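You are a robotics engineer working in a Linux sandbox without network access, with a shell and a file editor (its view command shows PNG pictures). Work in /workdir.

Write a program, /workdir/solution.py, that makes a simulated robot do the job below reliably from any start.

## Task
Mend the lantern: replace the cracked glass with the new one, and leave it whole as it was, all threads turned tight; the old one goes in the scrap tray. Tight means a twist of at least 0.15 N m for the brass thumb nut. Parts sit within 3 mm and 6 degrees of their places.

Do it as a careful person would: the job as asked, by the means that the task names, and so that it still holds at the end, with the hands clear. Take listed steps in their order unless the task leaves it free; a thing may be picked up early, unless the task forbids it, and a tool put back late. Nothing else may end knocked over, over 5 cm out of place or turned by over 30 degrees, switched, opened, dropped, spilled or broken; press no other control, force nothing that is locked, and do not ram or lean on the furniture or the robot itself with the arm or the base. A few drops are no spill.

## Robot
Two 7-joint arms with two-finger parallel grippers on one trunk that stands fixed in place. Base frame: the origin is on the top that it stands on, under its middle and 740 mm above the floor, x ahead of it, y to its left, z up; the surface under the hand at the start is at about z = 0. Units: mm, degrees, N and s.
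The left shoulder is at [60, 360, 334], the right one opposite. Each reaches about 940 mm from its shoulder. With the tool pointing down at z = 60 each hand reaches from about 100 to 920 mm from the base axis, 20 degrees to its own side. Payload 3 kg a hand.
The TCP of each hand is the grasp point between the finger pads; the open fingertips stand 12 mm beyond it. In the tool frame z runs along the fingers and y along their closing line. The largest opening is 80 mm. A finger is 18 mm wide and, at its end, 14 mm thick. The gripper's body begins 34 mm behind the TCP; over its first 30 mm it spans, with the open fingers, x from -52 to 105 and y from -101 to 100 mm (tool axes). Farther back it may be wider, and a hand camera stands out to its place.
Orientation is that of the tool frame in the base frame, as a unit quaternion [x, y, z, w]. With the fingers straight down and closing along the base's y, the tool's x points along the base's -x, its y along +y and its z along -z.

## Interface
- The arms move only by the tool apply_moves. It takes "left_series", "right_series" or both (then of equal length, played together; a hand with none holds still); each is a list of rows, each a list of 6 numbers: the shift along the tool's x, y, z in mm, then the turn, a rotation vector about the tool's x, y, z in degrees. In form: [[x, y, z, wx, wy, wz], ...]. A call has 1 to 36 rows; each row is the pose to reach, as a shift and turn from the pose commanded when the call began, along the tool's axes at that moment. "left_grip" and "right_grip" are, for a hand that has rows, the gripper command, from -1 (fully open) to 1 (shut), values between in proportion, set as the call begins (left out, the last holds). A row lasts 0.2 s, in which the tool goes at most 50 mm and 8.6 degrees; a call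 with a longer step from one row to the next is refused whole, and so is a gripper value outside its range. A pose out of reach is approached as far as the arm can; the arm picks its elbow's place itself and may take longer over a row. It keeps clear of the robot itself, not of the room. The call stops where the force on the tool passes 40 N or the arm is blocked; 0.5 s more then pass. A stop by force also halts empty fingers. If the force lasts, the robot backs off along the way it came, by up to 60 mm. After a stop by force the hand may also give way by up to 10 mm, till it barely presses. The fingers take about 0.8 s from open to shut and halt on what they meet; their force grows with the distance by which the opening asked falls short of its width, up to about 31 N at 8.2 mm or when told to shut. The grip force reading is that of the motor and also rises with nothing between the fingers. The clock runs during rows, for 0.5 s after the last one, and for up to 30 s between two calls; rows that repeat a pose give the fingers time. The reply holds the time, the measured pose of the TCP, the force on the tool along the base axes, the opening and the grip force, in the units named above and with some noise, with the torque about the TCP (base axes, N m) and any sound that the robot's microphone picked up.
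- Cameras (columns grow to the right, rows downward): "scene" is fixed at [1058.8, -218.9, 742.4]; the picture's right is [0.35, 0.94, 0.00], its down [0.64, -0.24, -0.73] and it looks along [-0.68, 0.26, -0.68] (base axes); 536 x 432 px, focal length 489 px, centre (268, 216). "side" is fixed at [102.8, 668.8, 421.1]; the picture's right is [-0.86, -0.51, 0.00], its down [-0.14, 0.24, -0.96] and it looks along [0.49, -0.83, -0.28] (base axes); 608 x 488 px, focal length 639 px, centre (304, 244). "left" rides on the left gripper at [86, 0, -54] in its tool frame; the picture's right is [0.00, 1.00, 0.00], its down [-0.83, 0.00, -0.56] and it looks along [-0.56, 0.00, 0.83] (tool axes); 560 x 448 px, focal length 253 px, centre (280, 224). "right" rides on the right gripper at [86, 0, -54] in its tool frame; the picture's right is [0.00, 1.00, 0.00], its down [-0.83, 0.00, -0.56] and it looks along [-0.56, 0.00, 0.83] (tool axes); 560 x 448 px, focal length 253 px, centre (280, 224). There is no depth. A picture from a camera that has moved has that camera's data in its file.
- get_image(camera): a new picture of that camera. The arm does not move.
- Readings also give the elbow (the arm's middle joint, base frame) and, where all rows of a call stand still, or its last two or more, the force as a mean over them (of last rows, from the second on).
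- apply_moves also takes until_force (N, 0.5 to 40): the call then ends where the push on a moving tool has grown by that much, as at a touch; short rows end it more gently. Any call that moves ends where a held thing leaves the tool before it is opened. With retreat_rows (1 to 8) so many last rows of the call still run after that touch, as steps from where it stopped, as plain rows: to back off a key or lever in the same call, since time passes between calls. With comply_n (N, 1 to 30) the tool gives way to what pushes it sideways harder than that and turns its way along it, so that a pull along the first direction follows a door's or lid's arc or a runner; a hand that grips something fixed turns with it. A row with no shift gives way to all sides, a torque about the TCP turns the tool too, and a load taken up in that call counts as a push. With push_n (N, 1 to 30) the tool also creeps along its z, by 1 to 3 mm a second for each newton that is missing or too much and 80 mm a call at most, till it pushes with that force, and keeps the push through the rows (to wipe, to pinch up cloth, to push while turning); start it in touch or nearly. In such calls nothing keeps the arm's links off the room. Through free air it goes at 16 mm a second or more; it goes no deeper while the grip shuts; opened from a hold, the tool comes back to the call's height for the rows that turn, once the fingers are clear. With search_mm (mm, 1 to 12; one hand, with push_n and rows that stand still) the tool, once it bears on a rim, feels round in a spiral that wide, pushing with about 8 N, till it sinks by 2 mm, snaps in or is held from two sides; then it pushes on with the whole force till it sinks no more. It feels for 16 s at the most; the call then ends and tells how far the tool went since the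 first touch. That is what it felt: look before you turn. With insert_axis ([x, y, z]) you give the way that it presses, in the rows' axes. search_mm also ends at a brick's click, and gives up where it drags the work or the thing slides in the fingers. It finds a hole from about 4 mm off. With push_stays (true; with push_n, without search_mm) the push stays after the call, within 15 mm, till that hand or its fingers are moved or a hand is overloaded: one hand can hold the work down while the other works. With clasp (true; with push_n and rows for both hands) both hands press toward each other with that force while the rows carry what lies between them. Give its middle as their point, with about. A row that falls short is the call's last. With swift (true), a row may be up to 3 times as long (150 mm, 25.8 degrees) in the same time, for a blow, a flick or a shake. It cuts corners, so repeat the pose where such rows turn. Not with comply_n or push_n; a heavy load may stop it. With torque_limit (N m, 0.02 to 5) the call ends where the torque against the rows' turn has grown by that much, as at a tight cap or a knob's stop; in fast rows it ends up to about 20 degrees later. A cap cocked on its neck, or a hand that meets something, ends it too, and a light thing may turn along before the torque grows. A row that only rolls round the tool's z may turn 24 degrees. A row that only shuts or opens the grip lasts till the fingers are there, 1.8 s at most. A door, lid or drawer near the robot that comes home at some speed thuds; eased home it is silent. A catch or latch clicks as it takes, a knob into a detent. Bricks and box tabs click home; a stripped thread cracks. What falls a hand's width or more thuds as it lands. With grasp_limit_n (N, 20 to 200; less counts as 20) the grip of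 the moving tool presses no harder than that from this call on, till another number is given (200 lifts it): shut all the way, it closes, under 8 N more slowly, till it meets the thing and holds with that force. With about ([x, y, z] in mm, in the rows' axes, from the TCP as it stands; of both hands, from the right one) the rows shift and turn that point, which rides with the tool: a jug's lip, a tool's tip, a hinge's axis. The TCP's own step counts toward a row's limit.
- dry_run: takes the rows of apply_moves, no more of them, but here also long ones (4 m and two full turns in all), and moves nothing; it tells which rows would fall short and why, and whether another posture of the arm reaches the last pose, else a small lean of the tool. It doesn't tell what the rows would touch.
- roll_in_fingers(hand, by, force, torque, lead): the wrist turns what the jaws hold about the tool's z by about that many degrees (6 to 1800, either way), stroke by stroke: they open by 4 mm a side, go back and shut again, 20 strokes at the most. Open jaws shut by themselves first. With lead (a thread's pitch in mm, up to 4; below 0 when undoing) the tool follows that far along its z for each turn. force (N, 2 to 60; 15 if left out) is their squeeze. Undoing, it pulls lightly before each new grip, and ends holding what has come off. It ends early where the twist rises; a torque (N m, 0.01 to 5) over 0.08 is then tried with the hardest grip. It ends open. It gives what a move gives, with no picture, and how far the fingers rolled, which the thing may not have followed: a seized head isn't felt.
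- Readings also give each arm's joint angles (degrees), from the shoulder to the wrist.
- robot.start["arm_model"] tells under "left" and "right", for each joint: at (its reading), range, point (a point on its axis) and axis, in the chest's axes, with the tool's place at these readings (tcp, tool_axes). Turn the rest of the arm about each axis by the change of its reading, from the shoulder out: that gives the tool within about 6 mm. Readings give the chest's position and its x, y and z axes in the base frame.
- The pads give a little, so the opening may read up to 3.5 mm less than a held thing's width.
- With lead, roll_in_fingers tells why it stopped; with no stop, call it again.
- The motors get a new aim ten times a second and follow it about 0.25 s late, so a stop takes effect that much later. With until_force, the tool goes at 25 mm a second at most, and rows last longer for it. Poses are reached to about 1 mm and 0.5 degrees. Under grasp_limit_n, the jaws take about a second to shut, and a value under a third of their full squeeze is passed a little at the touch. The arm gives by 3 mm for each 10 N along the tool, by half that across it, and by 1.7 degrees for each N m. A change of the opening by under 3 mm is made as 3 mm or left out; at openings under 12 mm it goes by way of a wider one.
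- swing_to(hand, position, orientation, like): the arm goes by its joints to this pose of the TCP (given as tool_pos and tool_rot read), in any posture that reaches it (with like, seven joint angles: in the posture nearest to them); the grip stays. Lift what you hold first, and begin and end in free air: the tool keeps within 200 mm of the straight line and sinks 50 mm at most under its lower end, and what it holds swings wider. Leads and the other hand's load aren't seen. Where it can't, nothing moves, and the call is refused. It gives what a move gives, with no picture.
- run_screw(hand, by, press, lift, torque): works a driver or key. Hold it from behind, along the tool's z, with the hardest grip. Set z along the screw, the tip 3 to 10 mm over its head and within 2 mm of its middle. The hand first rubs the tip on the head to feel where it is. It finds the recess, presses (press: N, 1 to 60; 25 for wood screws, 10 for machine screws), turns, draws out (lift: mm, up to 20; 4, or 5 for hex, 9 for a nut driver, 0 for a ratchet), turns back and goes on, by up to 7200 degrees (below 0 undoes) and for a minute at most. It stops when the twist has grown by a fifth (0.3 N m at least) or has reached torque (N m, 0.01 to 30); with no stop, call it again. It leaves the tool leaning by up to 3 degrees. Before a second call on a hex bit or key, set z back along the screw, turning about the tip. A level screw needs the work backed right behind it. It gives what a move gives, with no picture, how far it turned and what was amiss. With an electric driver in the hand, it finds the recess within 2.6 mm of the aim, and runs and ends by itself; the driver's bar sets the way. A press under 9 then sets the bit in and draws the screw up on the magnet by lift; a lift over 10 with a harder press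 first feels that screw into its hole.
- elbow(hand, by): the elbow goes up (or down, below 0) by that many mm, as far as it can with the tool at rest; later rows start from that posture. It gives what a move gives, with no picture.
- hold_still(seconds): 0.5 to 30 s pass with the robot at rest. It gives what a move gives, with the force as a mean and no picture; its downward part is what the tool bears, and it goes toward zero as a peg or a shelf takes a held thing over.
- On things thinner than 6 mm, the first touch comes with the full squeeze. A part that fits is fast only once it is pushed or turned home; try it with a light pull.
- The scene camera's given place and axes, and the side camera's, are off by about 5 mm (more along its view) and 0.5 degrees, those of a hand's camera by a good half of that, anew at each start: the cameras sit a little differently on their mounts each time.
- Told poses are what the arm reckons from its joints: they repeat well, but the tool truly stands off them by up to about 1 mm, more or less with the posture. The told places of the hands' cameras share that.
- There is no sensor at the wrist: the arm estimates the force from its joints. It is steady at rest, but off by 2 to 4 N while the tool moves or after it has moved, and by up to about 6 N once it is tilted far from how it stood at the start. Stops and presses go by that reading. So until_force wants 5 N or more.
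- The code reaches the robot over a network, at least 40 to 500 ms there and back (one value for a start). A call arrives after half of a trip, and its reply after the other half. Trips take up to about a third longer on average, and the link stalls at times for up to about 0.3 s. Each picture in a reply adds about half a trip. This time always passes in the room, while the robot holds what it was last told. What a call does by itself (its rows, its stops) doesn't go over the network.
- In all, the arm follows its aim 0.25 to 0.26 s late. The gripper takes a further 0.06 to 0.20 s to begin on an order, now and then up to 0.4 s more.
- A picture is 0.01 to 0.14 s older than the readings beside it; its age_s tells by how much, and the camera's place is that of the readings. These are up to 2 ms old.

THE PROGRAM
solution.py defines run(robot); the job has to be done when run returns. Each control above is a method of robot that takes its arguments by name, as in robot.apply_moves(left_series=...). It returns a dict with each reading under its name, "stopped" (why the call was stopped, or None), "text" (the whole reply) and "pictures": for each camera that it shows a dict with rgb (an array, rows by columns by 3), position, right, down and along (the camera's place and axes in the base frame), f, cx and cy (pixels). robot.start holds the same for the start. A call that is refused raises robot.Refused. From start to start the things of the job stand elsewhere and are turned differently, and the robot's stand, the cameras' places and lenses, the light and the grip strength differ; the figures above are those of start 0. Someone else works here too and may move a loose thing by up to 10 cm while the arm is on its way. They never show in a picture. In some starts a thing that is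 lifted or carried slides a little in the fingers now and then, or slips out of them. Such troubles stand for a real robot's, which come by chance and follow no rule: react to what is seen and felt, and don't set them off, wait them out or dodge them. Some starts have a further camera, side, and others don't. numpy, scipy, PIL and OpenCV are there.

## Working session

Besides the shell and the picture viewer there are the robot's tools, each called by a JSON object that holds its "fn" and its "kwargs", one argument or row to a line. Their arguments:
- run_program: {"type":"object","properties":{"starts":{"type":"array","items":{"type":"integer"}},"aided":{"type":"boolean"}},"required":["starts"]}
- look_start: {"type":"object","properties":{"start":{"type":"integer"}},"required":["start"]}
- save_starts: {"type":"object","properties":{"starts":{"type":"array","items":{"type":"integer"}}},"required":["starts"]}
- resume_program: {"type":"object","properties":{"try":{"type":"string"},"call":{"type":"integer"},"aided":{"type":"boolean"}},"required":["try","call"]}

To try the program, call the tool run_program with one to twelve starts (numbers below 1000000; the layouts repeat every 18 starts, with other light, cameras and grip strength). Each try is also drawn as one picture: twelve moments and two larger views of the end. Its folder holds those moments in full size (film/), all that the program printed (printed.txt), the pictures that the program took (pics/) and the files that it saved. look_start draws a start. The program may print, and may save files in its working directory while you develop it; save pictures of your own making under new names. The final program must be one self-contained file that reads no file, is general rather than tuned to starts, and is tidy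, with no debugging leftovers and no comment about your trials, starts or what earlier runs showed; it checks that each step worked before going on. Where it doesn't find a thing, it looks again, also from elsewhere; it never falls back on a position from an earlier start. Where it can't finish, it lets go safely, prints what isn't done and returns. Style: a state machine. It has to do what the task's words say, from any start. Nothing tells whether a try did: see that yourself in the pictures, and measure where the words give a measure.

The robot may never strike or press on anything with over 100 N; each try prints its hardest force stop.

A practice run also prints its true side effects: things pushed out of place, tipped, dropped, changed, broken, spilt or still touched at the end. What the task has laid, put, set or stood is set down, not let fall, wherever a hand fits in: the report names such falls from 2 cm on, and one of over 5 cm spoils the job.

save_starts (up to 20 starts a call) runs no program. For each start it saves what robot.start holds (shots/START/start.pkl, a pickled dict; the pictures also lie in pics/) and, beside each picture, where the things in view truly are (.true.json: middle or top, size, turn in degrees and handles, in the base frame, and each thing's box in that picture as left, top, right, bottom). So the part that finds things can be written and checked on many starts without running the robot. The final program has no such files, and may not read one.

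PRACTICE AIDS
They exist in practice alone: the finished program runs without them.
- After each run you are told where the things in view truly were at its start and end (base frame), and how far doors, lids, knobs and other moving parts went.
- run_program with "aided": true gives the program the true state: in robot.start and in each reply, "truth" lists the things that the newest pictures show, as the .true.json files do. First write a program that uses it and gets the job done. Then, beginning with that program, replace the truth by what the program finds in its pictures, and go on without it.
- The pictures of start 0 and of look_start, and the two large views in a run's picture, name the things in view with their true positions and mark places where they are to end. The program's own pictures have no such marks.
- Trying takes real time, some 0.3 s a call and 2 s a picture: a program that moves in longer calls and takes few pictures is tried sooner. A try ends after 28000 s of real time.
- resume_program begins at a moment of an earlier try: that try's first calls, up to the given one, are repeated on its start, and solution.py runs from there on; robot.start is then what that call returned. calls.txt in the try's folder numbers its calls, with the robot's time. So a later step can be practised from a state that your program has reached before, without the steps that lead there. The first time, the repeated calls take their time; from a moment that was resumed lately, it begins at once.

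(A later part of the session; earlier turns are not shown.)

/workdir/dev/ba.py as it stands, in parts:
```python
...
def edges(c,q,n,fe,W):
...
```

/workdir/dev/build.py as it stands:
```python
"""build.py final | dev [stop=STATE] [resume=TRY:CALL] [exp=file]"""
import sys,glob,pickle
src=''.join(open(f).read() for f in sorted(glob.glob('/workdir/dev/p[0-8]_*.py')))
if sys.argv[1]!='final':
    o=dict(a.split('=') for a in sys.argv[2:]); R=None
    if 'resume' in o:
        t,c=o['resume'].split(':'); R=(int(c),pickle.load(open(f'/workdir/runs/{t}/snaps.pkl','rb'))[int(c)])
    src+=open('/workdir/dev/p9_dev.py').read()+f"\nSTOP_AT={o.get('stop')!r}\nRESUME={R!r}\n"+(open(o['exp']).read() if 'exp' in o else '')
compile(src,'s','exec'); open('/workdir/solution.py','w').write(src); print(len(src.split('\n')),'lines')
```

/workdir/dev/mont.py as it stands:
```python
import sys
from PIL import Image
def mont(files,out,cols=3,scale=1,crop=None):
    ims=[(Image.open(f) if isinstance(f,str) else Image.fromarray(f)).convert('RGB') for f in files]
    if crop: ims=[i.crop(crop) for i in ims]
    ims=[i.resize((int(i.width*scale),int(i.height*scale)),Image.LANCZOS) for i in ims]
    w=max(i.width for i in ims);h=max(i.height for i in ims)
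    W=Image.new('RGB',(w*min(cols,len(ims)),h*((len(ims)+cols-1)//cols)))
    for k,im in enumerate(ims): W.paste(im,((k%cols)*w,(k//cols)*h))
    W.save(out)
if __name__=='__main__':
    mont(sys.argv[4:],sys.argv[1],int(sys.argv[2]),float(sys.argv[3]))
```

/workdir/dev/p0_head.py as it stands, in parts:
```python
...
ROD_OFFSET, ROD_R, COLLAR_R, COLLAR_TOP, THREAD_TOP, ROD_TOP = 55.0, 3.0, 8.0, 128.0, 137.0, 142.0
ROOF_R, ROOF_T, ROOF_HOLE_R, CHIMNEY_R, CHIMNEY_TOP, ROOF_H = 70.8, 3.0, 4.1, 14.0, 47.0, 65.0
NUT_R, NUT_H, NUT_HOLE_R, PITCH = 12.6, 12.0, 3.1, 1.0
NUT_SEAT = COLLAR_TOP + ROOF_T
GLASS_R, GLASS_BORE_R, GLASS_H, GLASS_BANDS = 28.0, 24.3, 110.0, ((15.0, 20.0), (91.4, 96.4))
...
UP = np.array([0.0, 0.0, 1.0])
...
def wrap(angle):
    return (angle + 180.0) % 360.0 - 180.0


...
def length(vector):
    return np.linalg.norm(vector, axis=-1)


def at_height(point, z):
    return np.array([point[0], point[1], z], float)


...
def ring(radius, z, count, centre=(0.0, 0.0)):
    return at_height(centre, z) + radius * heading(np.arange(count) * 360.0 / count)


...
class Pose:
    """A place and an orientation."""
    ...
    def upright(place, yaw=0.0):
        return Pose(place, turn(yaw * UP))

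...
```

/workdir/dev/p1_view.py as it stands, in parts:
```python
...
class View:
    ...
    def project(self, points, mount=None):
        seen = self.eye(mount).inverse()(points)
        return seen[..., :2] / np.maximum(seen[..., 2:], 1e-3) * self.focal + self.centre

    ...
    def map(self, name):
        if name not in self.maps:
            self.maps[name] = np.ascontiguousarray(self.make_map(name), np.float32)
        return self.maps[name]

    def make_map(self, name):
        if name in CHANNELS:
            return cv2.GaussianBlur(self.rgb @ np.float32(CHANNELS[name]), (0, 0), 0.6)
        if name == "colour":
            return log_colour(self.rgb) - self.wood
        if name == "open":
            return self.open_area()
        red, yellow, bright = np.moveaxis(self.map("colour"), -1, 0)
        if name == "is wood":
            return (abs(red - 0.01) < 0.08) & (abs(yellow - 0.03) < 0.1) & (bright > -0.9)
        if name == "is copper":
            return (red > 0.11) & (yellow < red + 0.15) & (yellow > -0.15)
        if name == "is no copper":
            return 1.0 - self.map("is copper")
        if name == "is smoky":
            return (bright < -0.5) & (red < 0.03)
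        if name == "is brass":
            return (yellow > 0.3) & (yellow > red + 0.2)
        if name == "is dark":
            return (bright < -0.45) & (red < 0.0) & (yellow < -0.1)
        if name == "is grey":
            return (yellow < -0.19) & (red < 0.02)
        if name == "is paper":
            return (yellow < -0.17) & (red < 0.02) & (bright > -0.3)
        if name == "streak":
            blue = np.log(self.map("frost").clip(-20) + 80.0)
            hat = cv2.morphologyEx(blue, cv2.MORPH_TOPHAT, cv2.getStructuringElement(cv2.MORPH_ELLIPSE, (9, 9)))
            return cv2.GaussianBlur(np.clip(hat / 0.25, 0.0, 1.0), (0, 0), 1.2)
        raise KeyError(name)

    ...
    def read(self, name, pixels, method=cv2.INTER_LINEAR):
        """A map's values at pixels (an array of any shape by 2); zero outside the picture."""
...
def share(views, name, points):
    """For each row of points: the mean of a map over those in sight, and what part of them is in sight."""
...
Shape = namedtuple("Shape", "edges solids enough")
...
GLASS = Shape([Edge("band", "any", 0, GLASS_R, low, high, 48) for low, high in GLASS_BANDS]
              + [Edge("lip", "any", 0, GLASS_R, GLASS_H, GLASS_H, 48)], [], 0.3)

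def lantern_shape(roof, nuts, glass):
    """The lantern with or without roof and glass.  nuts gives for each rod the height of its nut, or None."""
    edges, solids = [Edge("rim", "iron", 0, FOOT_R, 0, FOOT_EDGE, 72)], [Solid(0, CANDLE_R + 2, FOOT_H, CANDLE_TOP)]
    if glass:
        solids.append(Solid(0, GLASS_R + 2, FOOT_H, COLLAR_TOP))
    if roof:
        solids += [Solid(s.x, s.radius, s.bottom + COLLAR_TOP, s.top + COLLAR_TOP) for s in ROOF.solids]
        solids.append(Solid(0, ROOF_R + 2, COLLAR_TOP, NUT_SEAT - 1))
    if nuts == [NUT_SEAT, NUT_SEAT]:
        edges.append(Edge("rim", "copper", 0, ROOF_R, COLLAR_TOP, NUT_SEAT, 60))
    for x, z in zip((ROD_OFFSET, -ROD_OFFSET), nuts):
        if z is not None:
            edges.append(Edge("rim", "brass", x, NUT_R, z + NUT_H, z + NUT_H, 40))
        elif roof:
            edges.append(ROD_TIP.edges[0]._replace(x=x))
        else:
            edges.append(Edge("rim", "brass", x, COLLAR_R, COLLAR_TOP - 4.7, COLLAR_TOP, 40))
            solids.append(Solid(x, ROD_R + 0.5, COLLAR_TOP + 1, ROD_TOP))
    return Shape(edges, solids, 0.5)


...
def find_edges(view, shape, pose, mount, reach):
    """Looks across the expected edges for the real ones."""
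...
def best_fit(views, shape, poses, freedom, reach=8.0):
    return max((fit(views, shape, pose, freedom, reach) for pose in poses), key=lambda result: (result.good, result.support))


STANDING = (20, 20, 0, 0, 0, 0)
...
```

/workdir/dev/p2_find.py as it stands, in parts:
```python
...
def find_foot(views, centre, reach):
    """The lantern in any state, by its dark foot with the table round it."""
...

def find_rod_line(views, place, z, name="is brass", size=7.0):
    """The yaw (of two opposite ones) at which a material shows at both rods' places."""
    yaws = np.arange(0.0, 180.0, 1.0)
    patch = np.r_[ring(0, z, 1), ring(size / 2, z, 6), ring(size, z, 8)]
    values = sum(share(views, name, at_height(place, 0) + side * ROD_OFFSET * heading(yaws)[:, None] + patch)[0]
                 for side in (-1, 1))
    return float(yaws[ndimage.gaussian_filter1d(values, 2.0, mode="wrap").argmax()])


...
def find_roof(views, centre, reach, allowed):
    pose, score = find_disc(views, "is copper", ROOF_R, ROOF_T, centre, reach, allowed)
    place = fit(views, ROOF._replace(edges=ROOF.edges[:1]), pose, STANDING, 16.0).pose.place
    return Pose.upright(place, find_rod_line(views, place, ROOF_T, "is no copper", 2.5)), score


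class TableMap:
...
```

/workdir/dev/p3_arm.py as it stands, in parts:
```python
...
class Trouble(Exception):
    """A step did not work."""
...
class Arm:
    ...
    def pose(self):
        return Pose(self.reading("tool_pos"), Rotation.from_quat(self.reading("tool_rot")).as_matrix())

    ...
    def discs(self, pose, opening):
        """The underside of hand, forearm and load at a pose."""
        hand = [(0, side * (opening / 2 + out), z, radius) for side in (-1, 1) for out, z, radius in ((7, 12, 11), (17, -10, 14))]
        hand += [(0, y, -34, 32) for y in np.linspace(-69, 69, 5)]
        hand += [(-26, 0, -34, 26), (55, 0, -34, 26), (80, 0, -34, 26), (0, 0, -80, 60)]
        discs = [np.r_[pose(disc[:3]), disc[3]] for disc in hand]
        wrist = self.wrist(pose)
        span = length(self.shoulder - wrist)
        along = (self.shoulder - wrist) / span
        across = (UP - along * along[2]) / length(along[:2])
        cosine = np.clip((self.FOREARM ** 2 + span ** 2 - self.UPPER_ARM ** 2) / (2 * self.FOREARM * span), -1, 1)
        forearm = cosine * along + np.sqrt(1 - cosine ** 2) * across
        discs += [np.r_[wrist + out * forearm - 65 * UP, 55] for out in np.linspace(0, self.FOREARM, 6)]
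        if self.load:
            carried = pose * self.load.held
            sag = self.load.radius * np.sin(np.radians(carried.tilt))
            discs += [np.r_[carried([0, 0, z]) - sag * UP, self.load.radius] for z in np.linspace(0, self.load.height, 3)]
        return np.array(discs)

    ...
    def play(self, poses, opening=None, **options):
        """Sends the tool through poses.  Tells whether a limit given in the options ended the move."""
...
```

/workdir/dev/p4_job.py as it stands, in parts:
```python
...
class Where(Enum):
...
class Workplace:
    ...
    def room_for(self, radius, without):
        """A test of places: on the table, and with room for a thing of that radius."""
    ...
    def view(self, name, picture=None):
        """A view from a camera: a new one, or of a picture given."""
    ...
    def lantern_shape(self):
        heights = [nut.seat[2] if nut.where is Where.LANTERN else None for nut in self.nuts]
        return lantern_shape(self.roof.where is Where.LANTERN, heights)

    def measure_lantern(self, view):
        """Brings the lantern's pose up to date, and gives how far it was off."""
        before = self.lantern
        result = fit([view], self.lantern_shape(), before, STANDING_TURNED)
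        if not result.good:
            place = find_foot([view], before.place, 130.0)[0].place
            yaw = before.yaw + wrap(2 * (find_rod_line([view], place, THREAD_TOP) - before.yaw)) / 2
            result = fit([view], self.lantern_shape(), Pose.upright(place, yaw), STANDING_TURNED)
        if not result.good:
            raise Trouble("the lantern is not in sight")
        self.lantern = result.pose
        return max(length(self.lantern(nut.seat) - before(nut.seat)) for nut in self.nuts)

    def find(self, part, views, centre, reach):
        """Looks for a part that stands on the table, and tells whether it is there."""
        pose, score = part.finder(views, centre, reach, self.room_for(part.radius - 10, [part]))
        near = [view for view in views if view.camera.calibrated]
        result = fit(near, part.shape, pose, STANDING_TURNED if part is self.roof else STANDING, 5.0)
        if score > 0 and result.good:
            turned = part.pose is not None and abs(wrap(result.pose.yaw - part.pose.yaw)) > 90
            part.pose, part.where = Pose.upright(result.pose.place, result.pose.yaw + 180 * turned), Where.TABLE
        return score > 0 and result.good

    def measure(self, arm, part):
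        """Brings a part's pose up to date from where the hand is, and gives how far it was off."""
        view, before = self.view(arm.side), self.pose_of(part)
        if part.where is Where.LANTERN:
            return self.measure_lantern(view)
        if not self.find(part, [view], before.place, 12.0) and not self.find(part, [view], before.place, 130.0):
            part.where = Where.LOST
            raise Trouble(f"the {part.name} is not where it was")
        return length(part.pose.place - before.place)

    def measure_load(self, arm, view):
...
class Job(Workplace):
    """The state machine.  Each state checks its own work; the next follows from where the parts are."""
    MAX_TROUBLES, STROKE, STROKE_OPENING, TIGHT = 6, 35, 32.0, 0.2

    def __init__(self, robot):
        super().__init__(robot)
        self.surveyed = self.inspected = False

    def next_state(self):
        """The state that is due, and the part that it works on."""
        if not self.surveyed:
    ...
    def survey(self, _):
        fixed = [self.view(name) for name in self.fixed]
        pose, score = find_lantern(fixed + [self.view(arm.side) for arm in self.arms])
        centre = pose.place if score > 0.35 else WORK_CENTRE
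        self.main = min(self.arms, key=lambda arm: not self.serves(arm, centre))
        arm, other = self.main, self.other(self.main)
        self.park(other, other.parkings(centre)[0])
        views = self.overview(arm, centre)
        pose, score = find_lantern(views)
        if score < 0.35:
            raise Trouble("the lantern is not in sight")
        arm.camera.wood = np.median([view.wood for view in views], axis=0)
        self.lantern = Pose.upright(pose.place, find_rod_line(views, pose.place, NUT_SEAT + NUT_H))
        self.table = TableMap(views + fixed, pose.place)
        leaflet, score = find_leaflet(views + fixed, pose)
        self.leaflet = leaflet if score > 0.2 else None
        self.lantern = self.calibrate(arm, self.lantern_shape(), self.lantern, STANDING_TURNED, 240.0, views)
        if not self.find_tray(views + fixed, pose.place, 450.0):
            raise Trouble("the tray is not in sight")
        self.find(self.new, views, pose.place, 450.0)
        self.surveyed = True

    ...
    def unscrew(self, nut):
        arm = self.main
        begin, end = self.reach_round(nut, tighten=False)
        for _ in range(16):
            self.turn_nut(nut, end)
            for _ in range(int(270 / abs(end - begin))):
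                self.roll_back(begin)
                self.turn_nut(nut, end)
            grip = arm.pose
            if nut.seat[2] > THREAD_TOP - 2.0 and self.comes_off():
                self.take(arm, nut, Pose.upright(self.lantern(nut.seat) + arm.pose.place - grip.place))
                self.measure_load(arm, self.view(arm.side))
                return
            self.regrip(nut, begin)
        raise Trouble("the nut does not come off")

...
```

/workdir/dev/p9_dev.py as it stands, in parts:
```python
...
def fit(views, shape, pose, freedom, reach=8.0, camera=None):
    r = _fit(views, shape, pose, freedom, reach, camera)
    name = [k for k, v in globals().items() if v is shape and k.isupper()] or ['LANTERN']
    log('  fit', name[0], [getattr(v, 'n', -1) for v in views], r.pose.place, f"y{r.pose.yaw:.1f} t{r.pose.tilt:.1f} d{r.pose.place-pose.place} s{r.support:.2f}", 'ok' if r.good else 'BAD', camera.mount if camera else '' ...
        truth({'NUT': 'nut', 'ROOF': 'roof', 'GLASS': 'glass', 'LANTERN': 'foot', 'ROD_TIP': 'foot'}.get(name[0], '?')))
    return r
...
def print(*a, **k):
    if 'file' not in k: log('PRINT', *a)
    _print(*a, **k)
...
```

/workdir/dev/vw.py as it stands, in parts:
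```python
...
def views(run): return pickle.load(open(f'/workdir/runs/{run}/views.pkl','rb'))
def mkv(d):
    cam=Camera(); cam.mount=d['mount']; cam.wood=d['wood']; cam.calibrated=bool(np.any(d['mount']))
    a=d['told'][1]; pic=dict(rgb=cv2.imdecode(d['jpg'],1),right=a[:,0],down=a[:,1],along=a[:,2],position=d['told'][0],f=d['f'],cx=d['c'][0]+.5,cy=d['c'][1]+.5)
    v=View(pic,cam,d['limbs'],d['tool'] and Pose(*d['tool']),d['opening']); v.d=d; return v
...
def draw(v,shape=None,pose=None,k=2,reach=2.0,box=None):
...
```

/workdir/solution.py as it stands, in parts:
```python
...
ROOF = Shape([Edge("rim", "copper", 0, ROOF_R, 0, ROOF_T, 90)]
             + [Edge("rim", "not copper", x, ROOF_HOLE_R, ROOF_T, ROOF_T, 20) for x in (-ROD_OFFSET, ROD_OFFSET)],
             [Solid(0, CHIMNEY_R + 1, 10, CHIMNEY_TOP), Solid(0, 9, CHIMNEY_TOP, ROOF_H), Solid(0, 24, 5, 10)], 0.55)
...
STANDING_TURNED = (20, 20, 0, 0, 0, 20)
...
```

```bash
cd /workdir; python3 - <<'E'
import re
p='dev/p4_job.py'; s=open(p).read()
s=s.replace("""        return lantern_shape(self.roof.where is Where.LANTERN, heights)
""","""        return lantern_shape(self.roof.where is Where.LANTERN, heights, Where.LANTERN in (self.old.where, self.new.where))
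""")
open(p,'w').write(s)
E
cat > /tmp/a.py <<'E'
import sys; sys.path.insert(0,'/workdir/dev')
from vw import *
V=views('013_start0')
L=Pose.upright((393.6,-38.5,0),139.3)
ims=[]
for n,sh in ((53,lantern_shape(True,[None,None],True)),(57,lantern_shape(False,[None,None],True)),(58,lantern_shape(False,[None,None],True))):
    v=mkv(V[n]); r=fit([v],sh,L,STANDING_TURNED); print(n,r.pose.place,r.pose.yaw,r.support)
    m=find_edges(v,sh,r.pose,None,2.5); P=v.project(r.pose(m.points)); ok=m.found&(abs(((P-m.pixels)*m.normals).sum(-1))<m.slack)
    print({c:(int((m.channels==c).sum()),round(ok[m.channels==c].mean(),2)) for c in set(m.channels)})
    ims.append(draw(v,sh,r.pose))
v=mkv(V[56]); ims.append(draw(v,ROOF,Pose.upright((353.6,137,0),151)))
mont(ims,'/workdir/v/a.png',2,0.8)
E
python3 /tmp/a.py
```

```text
53 [393.7 -38.5   0. ] -220.3988896437367 0.5
{np.str_('brass'): (48, np.float64(1.0)), np.str_('iron'): (22, np.float64(0.5))}
57 [393.4 -38.4   0. ] -221.3654182863985 0.6323529411764706
{np.str_('brass'): (68, np.float64(0.63)), np.str_('iron'): (54, np.float64(1.0))}
58 [393.4 -38.5   0. ] -220.6954312058111 0.7222222222222222
{np.str_('brass'): (55, np.float64(0.75)), np.str_('iron'): (54, np.float64(0.7))}
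```

View /workdir/v/a.png

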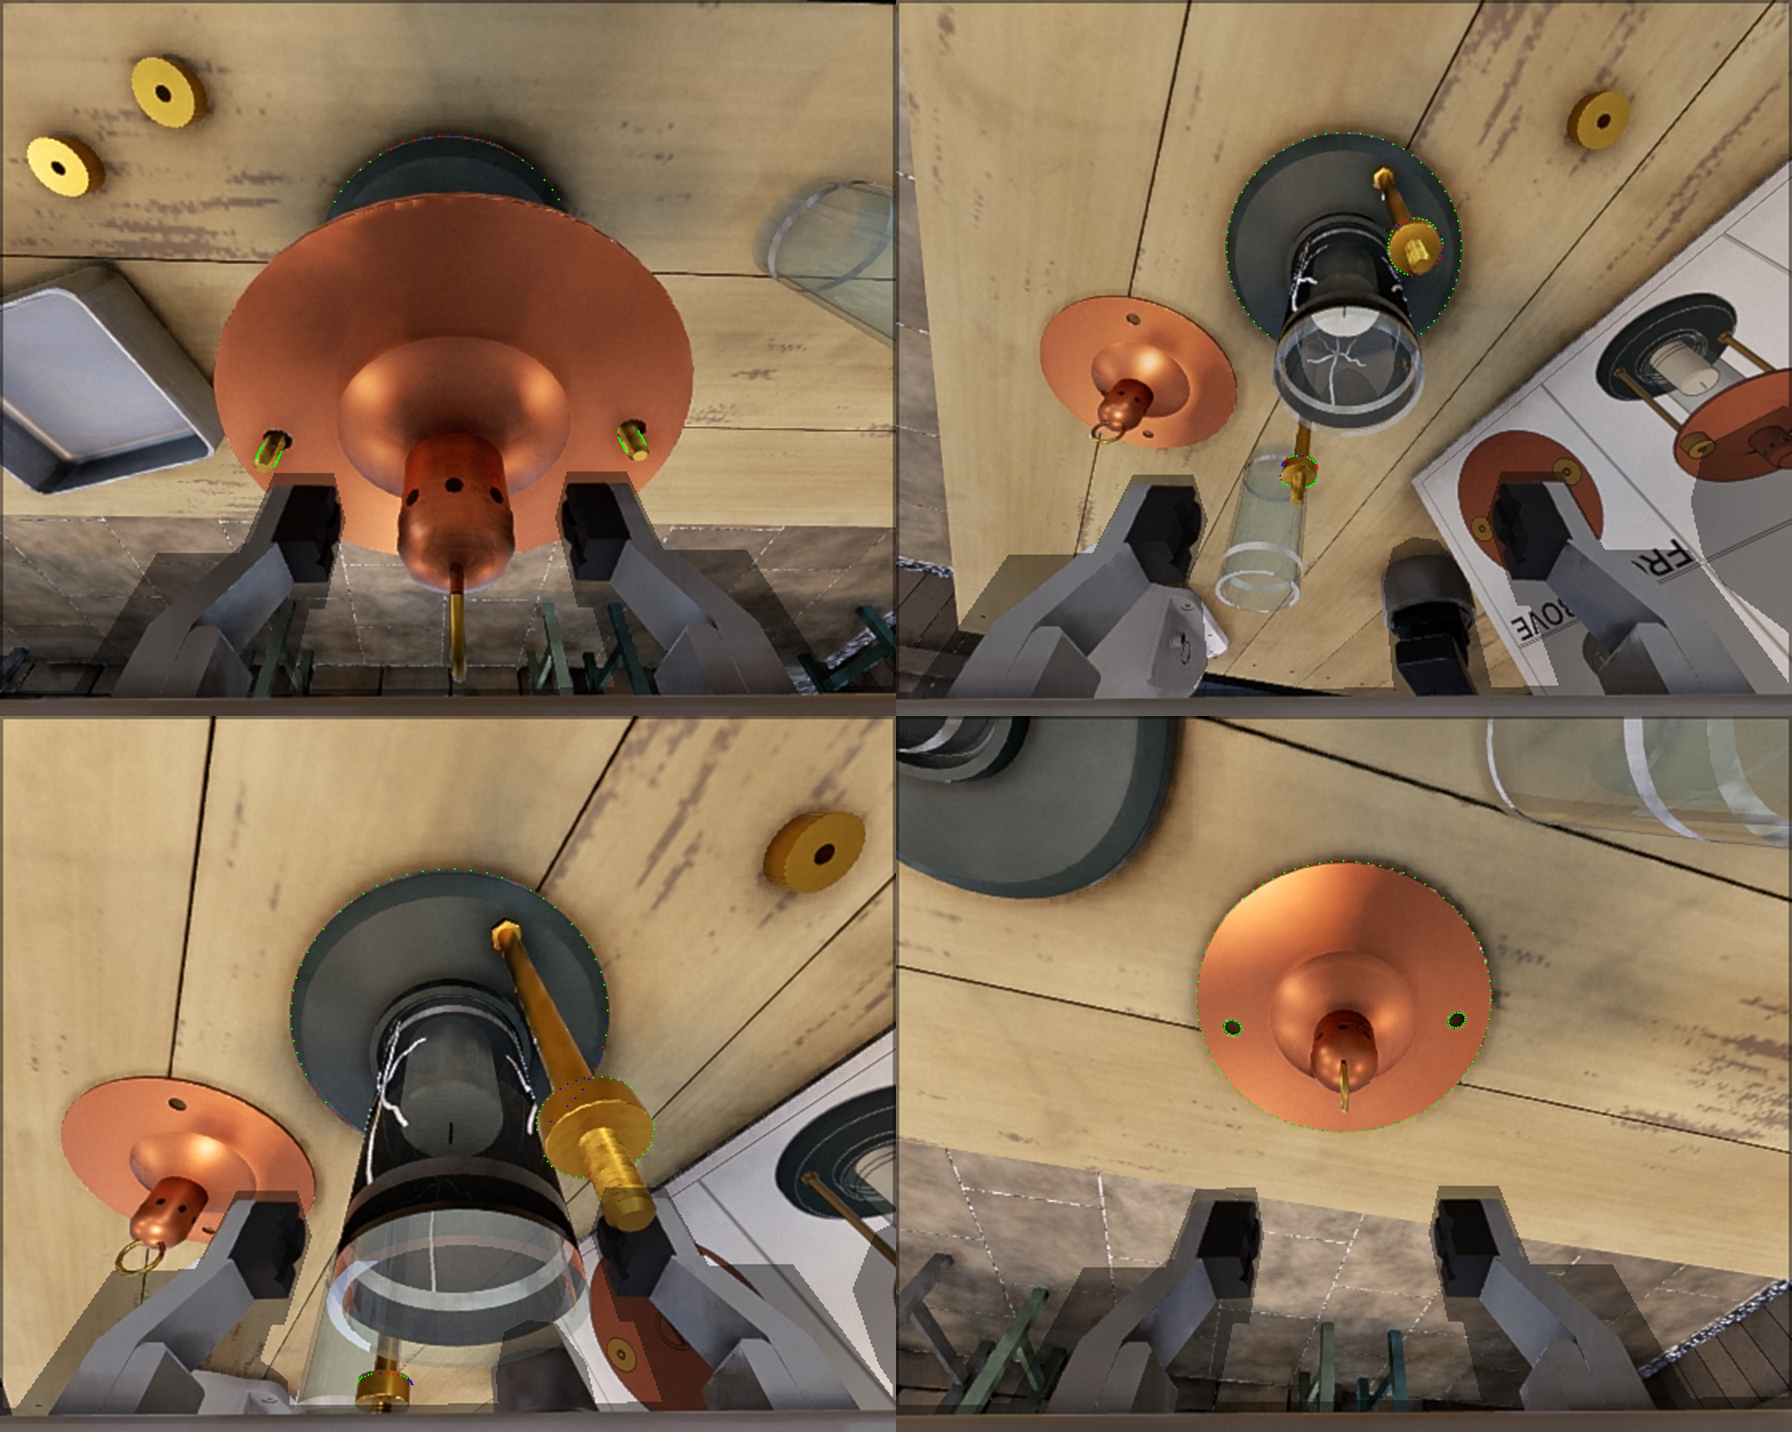

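```bash
cd /workdir; python3 - <<'E'
def sub(p,a,b):
    s=open(p).read(); assert s.count(a)==1,(p,a,s.count(a)); open(p,'w').write(s.replace(a,b))
sub('dev/p1_view.py',"    return Shape(edges, solids, 0.5)","    return Shape(edges, solids, 0.35)")
sub('dev/p1_view.py',"GLASS_H, GLASS_H, 48)], [], 0.3)","GLASS_H, GLASS_H, 48)], [], 0.42)")
sub('dev/p3_arm.py',"(80, 0, -34, 26), (0, 0, -80, 60)]","(80, 0, -34, 26), (0, 0, -80, 60), (0, 0, -105, 90)]")
sub('dev/p3_arm.py',"""        discs += [np.r_[wrist + out * forearm - 65 * UP, 55] for out in np.linspace(0, self.FOREARM, 6)]
""","""        discs += [np.r_[wrist + out * forearm + aside * np.cross(along, across) - 62 * UP, 55]
                  for out in np.linspace(0, self.FOREARM, 6) for aside in ((-75, 0, 75) if out < 170 else (0,))]
""")
sub('dev/p2_find.py',"""    place = fit(views, ROOF._replace(edges=ROOF.edges[:1]), pose, STANDING, 16.0).pose.place
    return Pose.upright(place, find_rod_line(views, place, ROOF_T, "is no copper", 2.5)), score
""","""    place = fit(views, ROOF._replace(edges=ROOF.edges[:1]), pose, STANDING, 16.0).pose.place
    turns = [Pose.upright(place, yaw) for yaw in np.arange(0.0, 180.0, 7.5)]
    return best_fit(views, ROOF, turns, STANDING_TURNED, 6.0).pose, score
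""")
sub('dev/p2_find.py','''def find_rod_line(views, place, z, name="is brass", size=7.0):
    """The yaw (of two opposite ones) at which a material shows at both rods' places."""
    yaws = np.arange(0.0, 180.0, 1.0)
    patch = np.r_[ring(0, z, 1), ring(size / 2, z, 6), ring(size, z, 8)]
    values = sum(share(views, name, at_height(place, 0)''','''def find_rod_line(views, place):
    """The yaw (of two opposite ones) at which both nuts show on the closed lantern."""
    yaws = np.arange(0.0, 180.0, 1.0)
    patch = np.concatenate([ring(radius, NUT_SEAT + NUT_H, 6) for radius in (3.5, 7.0)])
    values = sum(share(views, "is brass", at_height(place, 0)''')
sub('dev/p1_view.py','''        if name == "is no copper":
            return 1.0 - self.map("is copper")
''','')
p='dev/p4_job.py'
sub(p,"find_rod_line(views, pose.place, NUT_SEAT + NUT_H)","find_rod_line(views, pose.place)")
sub(p,"""            place = find_foot([view], before.place, 130.0)[0].place
            yaw = before.yaw + wrap(2 * (find_rod_line([view], place, THREAD_TOP) - before.yaw)) / 2
            result = fit([view], self.lantern_shape(), Pose.upright(place, yaw), STANDING_TURNED)
""","""            place = (find_lantern if self.roof.where is Where.LANTERN else find_foot)([view], before.place, 130.0)[0].place
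            turns = [Pose.upright(place, before.yaw + swing) for swing in range(-42, 43, 6)]
            result = best_fit([view], self.lantern_shape(), turns, STANDING_TURNED, 12.0)
""")
sub(p,'''        pose, score = part.finder(views, centre, reach, self.room_for(part.radius - 10, [part]))
        near = [view for view in views if view.camera.calibrated]
        result = fit(near, part.shape, pose, STANDING_TURNED if part is self.roof else STANDING, 5.0)
        if score > 0 and result.good:
            turned = part.pose is not None and abs(wrap(result.pose.yaw - part.pose.yaw)) > 90
            part.pose, part.where = Pose.upright(result.pose.place, result.pose.yaw + 180 * turned), Where.TABLE
        return score > 0 and result.good
''','''        pose, score = part.finder(views, centre, reach, self.room_for(part.radius - 10, [part]))
        if score > 0.1:
            turned = part.pose is not None and abs(wrap(pose.yaw - part.pose.yaw)) > 90
            part.pose, part.where = Pose.upright(pose.place, pose.yaw + 180 * turned), Where.TABLE
        return score > 0.1

    def refine(self, part, view):
        """Fits the outline of a part on the table to a near view, and tells whether it matches."""
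        result = fit([view], part.shape, part.pose, STANDING_TURNED if part is self.roof else STANDING, 6.0)
        if result.good:
            part.pose = result.pose
        return result.good
''')
sub(p,'''        if not self.find(part, [view], before.place, 12.0) and not self.find(part, [view], before.place, 130.0):
            part.where = Where.LOST
            raise Trouble(f"the {part.name} is not where it was")
        return length(part.pose.place - before.place)
''','''        if not self.refine(part, view) and not any(self.find(part, [view], before.place, reach) and self.refine(part, view)
                                                   for reach in (20.0, 130.0)):
            part.pose, part.where = before, Where.LOST
            raise Trouble(f"the {part.name} is not where it was")
        return length(part.pose.place - before.place)
''')
sub(p,'''        for _ in range(16):
            for stroke in range(int(270 / abs(end - begin)) + 1):''','''        arm.play([arm.aim], grasp_limit_n=self.SCREWING_GRIP)
        for _ in range(16):
            for stroke in range(int(270 / abs(end - begin)) + 1):''')
sub(p,"MAX_TROUBLES, STROKE, STROKE_OPENING, TIGHT = 6, 35, 32.0, 0.2","MAX_TROUBLES, STROKE, STROKE_OPENING, SCREWING_GRIP, TIGHT = 6, 35, 32.0, 27.0, 0.2")
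E
python3 dev/build.py dev; grep -n "Tz" runs/013_start0/dev.txt | sed -n 20,60p | cut -c1-170
```

```text
1591 lines
26:[40 t47.6]     r 4 {'right_grip': 0.19999999999999996} [350.1   3.7 146.4] y-60.1 tilt0.2 F[-1.2, -0.9, -0.9] Tz-0.06 w32.8 g0.1  
27:[41 t49.2]     r 4 {'right_grip': 1.0} [349.7   3.  146.5] y-9.8 tilt0.3 F[0.0, -1.7, -0.4] Tz-0.06 w22.7 g31.0  
28:[42 t50.8]     r 4 {'right_grip': 0.19999999999999996} [349.9   3.3 146.7] y-60.4 tilt0.2 F[-1.8, 0.0, 0.3] Tz-0.02 w32.8 g0.1  
29:[43 t52.5]     r 4 {'right_grip': 1.0} [349.7   2.8 146.9] y-10.0 tilt0.3 F[-2.1, -5.6, 0.1] Tz0.04 w22.7 g30.8  
30:[44 t54.3]     r 4 {'right_grip': 0.19999999999999996} [349.8   3.3 146.1] y-60.2 tilt0.2 F[-0.9, -0.4, -1.2] Tz0.07 w32.8 g0.0  
31:[45 t55.9]     r 4 {'right_grip': 1.0} [349.4   2.8 146.2] y-9.8 tilt0.3 F[-2.8, -4.7, 1.1] Tz-0.03 w22.7 g31.1  
32:[46 t57.5]     r 4 {'right_grip': 0.19999999999999996} [350.3   4.1 146.1] y-60.3 tilt0.1 F[-1.3, -1.4, 0.9] Tz0.0 w32.8 g0.1  
33:[47 t59.5]     r 4 {'right_grip': 1.0} [349.5   3.1 146.2] y-9.8 tilt0.0 F[-5.6, -3.2, 1.7] Tz-0.04 w22.7 g30.8  
34:[48 t61.1]     r 1 {'right_grip': 0.19999999999999996} [349.6   3.1 146.2] y-9.6 tilt0.0 F[-0.9, -0.5, -0.2] Tz-0.03 w32.8 g0.0  
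35:[50 t62.5]     r 4  [350.2   3.9 146.1] y-60.4 tilt0.3 F[-0.8, -1.3, -0.8] Tz-0.02 w32.8 g0.2  
37:[52 t64.0]     r 2  [349.9   3.5 146.8] y-59.5 tilt0.3 F[-4.1, -0.7, -0.4] Tz-0.17 w32.8 g0.1  
38:[53 t65.2]     r 2  [349.7   2.9 147.4] y-59.8 tilt0.1 F[-2.5, 1.3, -1.3] Tz-0.1 w32.8 g0.1  
39:[54 t66.2]     r 2  [350.2   2.9 147.3] y-60.0 tilt0.3 F[-5.0, 0.7, -0.1] Tz-0.19 w32.8 g0.0  
40:[55 t67.2]     r 4 {'right_grip': 1.0} [350.1   2.1 147.4] y-10.2 tilt0.3 F[-2.7, -1.4, -0.7] Tz-0.08 w22.7 g31.3  
41:[56 t68.8]     r 4 {'right_grip': 0.19999999999999996} [351.7   3.5 147.7] y-60.5 tilt0.1 F[-2.3, 1.5, 0.0] Tz0.03 w32.8 g0.0  
42:[57 t70.4]     r 4 {'right_grip': 1.0} [350.5   2.2 148. ] y-10.4 tilt0.3 F[-4.8, -2.7, 1.5] Tz-0.15 w22.7 g30.4  
43:[58 t72.0]     r 4 {'right_grip': 0.19999999999999996} [351.1   3.2 148.2] y-60.3 tilt0.4 F[-1.2, 0.3, 0.2] Tz-0.01 w32.8 g0.1  
44:[59 t74.0]     r 4 {'right_grip': 1.0} [350.4   2.4 148.3] y-10.3 tilt0.0 F[-4.3, 0.5, 1.0] Tz-0.05 w22.7 g31.1  
45:[60 t75.6]     r 4 {'right_grip': 0.19999999999999996} [351.4   3.1 147.5] y-60.5 tilt0.3 F[-1.8, -0.4, 0.6] Tz-0.15 w32.8 g0.1  
46:[61 t77.2]     r 4 {'right_grip': 1.0} [350.6   2.6 147.7] y-10.3 tilt0.4 F[-3.2, -0.2, 0.8] Tz0.03 w22.7 g30.5  
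47:[62 t78.8]     r 4 {'right_grip': 0.19999999999999996} [351.4   2.9 147.3] y-60.6 tilt0.3 F[-1.4, 1.2, 0.3] Tz0.0 w32.8 g0.1  
48:[63 t80.4]     r 4 {'right_grip': 1.0} [351.1   2.3 148. ] y-10.0 tilt0.1 F[-3.2, -0.3, 0.7] Tz-0.05 w22.7 g30.8  
49:[64 t82.0]     r 4 {'right_grip': 0.19999999999999996} [351.2   2.4 147.9] y-60.7 tilt0.3 F[-1.5, 0.6, -0.3] Tz-0.1 w32.8 g0.0  
50:[65 t83.6]     r 4 {'right_grip': 1.0} [351.1   2.  148. ] y-9.9 tilt0.2 F[-2.5, -3.6, 1.9] Tz0.04 w22.7 g31.0  
51:[66 t85.5]     r 1 {'right_grip': 0.19999999999999996} [351.3   3.2 147.9] y-10.4 tilt0.3 F[-0.3, -1.0, 0.9] Tz0.02 w32.8 g0.0  
52:[68 t86.5]     r 4  [351.2   3.  148.2] y-60.3 tilt0.3 F[-1.7, -0.8, -0.1] Tz-0.16 w32.8 g0.1  
54:[70 t88.1]     r 2  [351.3   2.5 148.3] y-59.7 tilt0.1 F[-3.6, 2.3, -0.9] Tz-0.09 w32.8 g0.0  
55:[71 t89.3]     r 2  [351.4   2.5 148.1] y-59.7 tilt0.3 F[-3.5, 2.6, 0.3] Tz-0.08 w32.8 g0.0  
56:[72 t90.3]     r 2  [351.1   2.  148.1] y-60.0 tilt0.2 F[-2.8, 4.6, 0.3] Tz0.02 w32.8 g0.0  
57:[73 t91.5]     r 4 {'right_grip': 1.0} [350.8  -0.4 148.1] y-10.2 tilt0.3 F[-6.4, -4.2, 4.3] Tz0.03 w22.7 g31.3  
58:[74 t93.0]     r 4 {'right_grip': 0.19999999999999996} [351.8   0.8 147.4] y-60.5 tilt0.2 F[-1.3, 2.3, 0.4] Tz0.03 w32.8 g0.0  
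59:[75 t95.1]     r 4 {'right_grip': 1.0} [351.1  -0.  147.2] y-10.6 tilt0.2 F[-4.1, -0.6, 1.7] Tz-0.07 w22.7 g31.5  
60:[76 t96.9]     r 4 {'right_grip': 0.19999999999999996} [352.2   0.9 147.5] y-60.4 tilt0.3 F[-1.7, 0.5, 0.1] Tz-0.08 w32.8 g0.1  
61:[77 t98.5]     r 4 {'right_grip': 1.0} [351.4  -0.3 147. ] y-10.1 tilt0.5 F[-2.0, -3.2, 0.5] Tz-0.03 w22.7 g31.1  
62:[78 t100.1]     r 4 {'right_grip': 0.19999999999999996} [351.9   0.3 147.2] y-60.5 tilt0.1 F[-1.6, -0.7, 0.3] Tz-0.16 w32.8 g0.2  
63:[79 t101.7]     r 4 {'right_grip': 1.0} [351.3  -0.4 147.1] y-10.2 tilt0.4 F[-5.4, -4.1, 0.9] Tz-0.11 w22.7 g31.0  
64:[80 t103.5]     r 4 {'right_grip': 0.19999999999999996} [351.8   0.7 147.3] y-60.5 tilt0.3 F[-0.9, -1.6, 0.1] Tz-0.07 w32.8 g0.1  
65:[81 t105.5]     r 4 {'right_grip': 1.0} [351.3  -0.4 147.3] y-10.0 tilt0.5 F[-5.4, -3.9, 2.5] Tz-0.02 w22.7 g30.7  
66:[82 t107.1]     r 4 {'right_grip': 0.19999999999999996} [351.9   0.6 146.9] y-60.7 tilt0.3 F[-1.8, 0.6, -0.6] Tz-0.1 w32.8 g0.1  
67:[83 t109.1]     r 4 {'right_grip': 1.0} [351.2  -0.3 147. ] y-10.1 tilt0.4 F[-4.6, -2.5, 0.8] Tz-0.03 w22.7 g31.0  
68:[84 t110.9]     r 1 {'right_grip': 0.19999999999999996} [351.2  -0.4 146.9] y-10.0 tilt0.4 F[-0.1, -1.5, -0.4] Tz-0.05 w32.8 g0.0  
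```

{"fn": "run_program", "kwargs": {
  "starts": [0,1,2,3,4,7],
  "aided": true
}}

```text
start 0: the program ran to its end; ended at 545 s after 389 calls; force stops 0; side effects: none; picture: runs/014_start0/film.png
truly, at the start (base frame, mm): glass middle [233.0, 79.0, 55.0], turned 7.0 degrees; lantern roof middle [389.0, -35.0, 161.0], turned 135.0 degrees; brass thumb nut middle [428.0, -74.0, 137.0], turned 135.0 degrees; brass thumb nut middle [350.0, 3.0, 137.0], turned 135.0 degrees; cracked glass middle [389.0, -35.0, 73.0], turned 135.0 degrees; lantern scrap top [620.0, -150.0, 4.0], turned 154.0 degrees; leaflet middle [225.0, -255.0, 133.0], turned 126.0 degrees; scrap tray middle [620.0, -150.0, 18.0], turned 154.0 degrees; lantern foot middle [389.0, -35.0, 71.0], turned 135.0 degrees
truly, at the end (base frame, mm): glass middle [233.0, 79.0, 55.0], turned 7.0 degrees; lantern roof middle [351.0, 137.0, 33.0], turned 150.0 degrees; brass thumb nut middle [570.0, 19.0, 6.0], turned -142.0 degrees; brass thumb nut middle [449.0, -210.0, 6.0], turned 148.0 degrees; cracked glass middle [626.0, -154.0, 59.0], turned 43.0 degrees; lantern scrap top [620.0, -150.0, 4.0], turned 154.0 degrees; scrap tray middle [620.0, -150.0, 18.0], turned 154.0 degrees; lantern foot middle [392.0, -39.0, 71.0], turned 138.0 degrees; leaflet middle [225.0, -255.0, 133.0], turned 126.0 degrees
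PICK_UP: the right arm finds no way
PICK_UP: the right arm finds no way
PICK_UP: the right arm finds no way
PICK_UP: the right arm finds no way
PICK_UP: the right arm finds no way
PICK_UP: the right arm finds no way
Not done.

start 1: the program ran to its end; ended at 623 s after 426 calls; force stops 0; side effects: lantern glass is still touched; picture: runs/014_start1/film.png
truly, at the start (base frame, mm): glass middle [400.0, 156.0, 55.0], turned -89.0 degrees; lantern roof middle [460.0, -35.0, 161.0], turned 135.0 degrees; brass thumb nut middle [499.0, -74.0, 137.0], turned 135.0 degrees; brass thumb nut middle [421.0, 4.0, 137.0], turned 135.0 degrees; cracked glass middle [460.0, -35.0, 73.0], turned 135.0 degrees; lantern scrap top [539.0, -205.0, 4.0], turned 38.0 degrees; scrap tray middle [539.0, -205.0, 18.0], turned 38.0 degrees
truly, at the end (base frame, mm): glass middle [454.0, -36.0, 136.0], turned 5.0 degrees; lantern roof middle [641.0, -29.0, 33.0], turned 137.0 degrees; brass thumb nut middle [294.0, 19.0, 6.0], turned 59.0 degrees; brass thumb nut middle [591.0, 92.0, 6.0], turned -162.0 degrees; cracked glass middle [537.0, -214.0, 59.0], turned 26.0 degrees; lantern scrap top [539.0, -205.0, 4.0], turned 38.0 degrees; lantern foot middle [465.0, -37.0, 71.0], turned 138.0 degrees; scrap tray middle [539.0, -205.0, 18.0], turned 38.0 degrees; leaflet middle [218.0, -174.0, 133.0], turned 136.0 degrees
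SEAT_GLASS: the glass does not go into its seat
SEAT_GLASS: the lantern is not in sight
SEAT_GLASS: the glass does not go into its seat
SEAT_GLASS: the glass does not go into its seat
SEAT_GLASS: the glass does not go into its seat
SEAT_GLASS: the glass does not go into its seat
Not done.

start 2: the program ran to its end; ended at 931 s after 711 calls; force stops 0; side effects: lantern foot was pushed out of place; lantern nut1 is still touched; picture: runs/014_start2/film.png
truly, at the start (base frame, mm): glass middle [354.0, 132.0, 55.0], turned 0.0 degrees; lantern roof middle [460.0, -35.0, 161.0], turned 135.0 degrees; brass thumb nut middle [498.0, -74.0, 137.0], turned 135.0 degrees; brass thumb nut middle [421.0, 3.0, 137.0], turned 135.0 degrees; cracked glass middle [460.0, -35.0, 73.0], turned 135.0 degrees; lantern scrap top [639.0, -162.0, 4.0], turned 156.0 degrees; scrap tray middle [639.0, -162.0, 18.0], turned 156.0 degrees; lantern foot middle [460.0, -35.0, 71.0], turned 135.0 degrees
truly, at the end (base frame, mm): glass middle [459.0, -86.0, 73.0], turned 83.0 degrees; lantern roof middle [461.0, -86.0, 161.0], turned 149.0 degrees; brass thumb nut middle [506.0, -110.0, 176.0], turned -108.0 degrees; brass thumb nut middle [412.0, -58.0, 137.0], turned 102.0 degrees; cracked glass middle [637.0, -166.0, 59.0], turned 175.0 degrees; lantern scrap top [639.0, -162.0, 4.0], turned 156.0 degrees; lantern foot middle [459.0, -86.0, 71.0], turned 149.0 degrees; scrap tray middle [639.0, -162.0, 18.0], turned 156.0 degrees; leaflet middle [247.0, -152.0, 133.0], turned 143.0 degrees
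UNSCREW: the fingers missed the nut
SET_NUT: the nut does not go onto its rod
TIGHTEN: the right arm did not get there: stopped in row 5 (right hand): the held thing left the tool; the commanded pose is now the measured one
SET_NUT: the nut does not go onto its rod
SET_NUT: the nut does not go onto its rod
SET_NUT: the nut does not go onto its rod
SET_NUT: the nut does not go onto its rod
SET_NUT: the nut or its rod is not to be seen
SET_NUT: the nut or its rod is not to be seen
Not done.

start 3: the program ran to its end; ended at 1431 s after 944 calls; force stops 0; side effects: lantern foot was pushed out of place; picture: runs/014_start3/film.png
truly, at the start (base frame, mm): glass middle [506.0, 138.0, 55.0], turned 4.0 degrees; lantern roof middle [495.0, -71.0, 161.0], turned 135.0 degrees; brass thumb nut middle [534.0, -110.0, 137.0], turned 135.0 degrees; brass thumb nut middle [456.0, -32.0, 137.0], turned 135.0 degrees; cracked glass middle [495.0, -71.0, 73.0], turned 135.0 degrees; lantern scrap top [712.0, -217.0, 4.0], turned 155.0 degrees; leaflet middle [279.0, -258.0, 133.0], turned 135.0 degrees; lantern foot middle [495.0, -71.0, 71.0], turned 135.0 degrees; scrap tray middle [712.0, -217.0, 18.0], turned 155.0 degrees
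truly, at the end (base frame, mm): glass middle [519.0, -116.0, 73.0], turned -120.0 degrees; lantern roof middle [520.0, -115.0, 161.0], turned -105.0 degrees; brass thumb nut middle [533.0, -63.0, 137.0], turned -131.0 degrees; brass thumb nut middle [504.0, -169.0, 137.0], turned 54.0 degrees; cracked glass middle [708.0, -221.0, 59.0], turned 20.0 degrees; lantern scrap top [712.0, -217.0, 4.0], turned 155.0 degrees; lantern foot middle [519.0, -116.0, 71.0], turned -105.0 degrees; leaflet middle [279.0, -258.0, 133.0], turned 135.0 degrees; scrap tray middle [712.0, -217.0, 18.0], turned 155.0 degrees
TIGHTEN: the fingers missed the nut
TIGHTEN: the fingers missed the nut
TIGHTEN: the fingers missed the nut
TIGHTEN: the fingers missed the nut
TIGHTEN: the right arm finds no way
TIGHTEN: the right arm finds no way
Not done.

start 4: the program ran to its end; ended at 2049 s after 1458 calls; force stops 0; side effects: none; picture: runs/014_start4/film.png
truly, at the start (base frame, mm): glass middle [306.0, 70.0, 55.0], turned 52.0 degrees; lantern roof middle [495.0, -71.0, 161.0], turned 135.0 degrees; brass thumb nut middle [534.0, -110.0, 137.0], turned 135.0 degrees; brass thumb nut middle [456.0, -32.0, 137.0], turned 135.0 degrees; cracked glass middle [495.0, -71.0, 73.0], turned 135.0 degrees; lantern scrap top [680.0, -188.0, 4.0], turned 132.0 degrees; leaflet middle [330.0, -237.0, 133.0], turned 128.0 degrees; scrap tray middle [680.0, -188.0, 18.0], turned 132.0 degrees; lantern foot middle [495.0, -71.0, 71.0], turned 135.0 degrees
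truly, at the end (base frame, mm): glass middle [503.0, -99.0, 73.0], turned 50.0 degrees; lantern roof middle [502.0, -98.0, 161.0], turned 60.0 degrees; brass thumb nut middle [476.0, -146.0, 137.0], turned 32.0 degrees; brass thumb nut middle [530.0, -51.0, 137.0], turned -127.0 degrees; cracked glass middle [680.0, -195.0, 59.0], turned 128.0 degrees; lantern scrap top [680.0, -188.0, 4.0], turned 132.0 degrees; leaflet middle [330.0, -237.0, 133.0], turned 128.0 degrees; lantern foot middle [503.0, -99.0, 71.0], turned 60.0 degrees
TIGHTEN: the nut does not get tight
TIGHTEN: the lantern has moved
TIGHTEN: the nut does not get tight
TIGHTEN: the lantern has moved
The lantern is mended, and the cracked glass is in the tray.

start 7: the program ran to its end; ended at 96 s after 222 calls; force stops 0; side effects: none; picture: runs/014_start7/film.png
truly, at the start (base frame, mm): glass middle [23.0, 198.0, 55.0], turned -44.0 degrees; lantern roof middle [247.0, 318.0, 161.0], turned -135.0 degrees; brass thumb nut middle [286.0, 357.0, 137.0], turned -135.0 degrees; brass thumb nut middle [209.0, 279.0, 137.0], turned -135.0 degrees; cracked glass middle [247.0, 318.0, 73.0], turned -135.0 degrees; lantern scrap top [337.0, 510.0, 4.0], turned -150.0 degrees; leaflet middle [470.0, 137.0, 133.0], turned -149.0 degrees; scrap tray middle [337.0, 510.0, 18.0], turned -150.0 degrees; lantern foot middle [247.0, 318.0, 71.0], turned -135.0 degrees
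truly, at the end (base frame, mm): glass middle [23.0, 198.0, 55.0], turned -44.0 degrees; lantern roof middle [247.0, 318.0, 161.0], turned -135.0 degrees; brass thumb nut middle [286.0, 357.0, 137.0], turned -135.0 degrees; brass thumb nut middle [209.0, 279.0, 137.0], turned -135.0 degrees; cracked glass middle [247.0, 318.0, 73.0], turned -135.0 degrees; lantern scrap top [337.0, 510.0, 4.0], turned -150.0 degrees; leaflet middle [470.0, 137.0, 133.0], turned -149.0 degrees; lantern foot middle [247.0, 318.0, 71.0], turned -135.0 degrees; scrap tray middle [337.0, 510.0, 18.0], turned -150.0 degrees
SURVEY: the right camera could not be calibrated
SURVEY: the right camera could not be calibrated
SURVEY: the right camera could not be calibrated
SURVEY: the right camera could not be calibrated
SURVEY: the right camera could not be calibrated
SURVEY: the right camera could not be calibrated
Not done.
```

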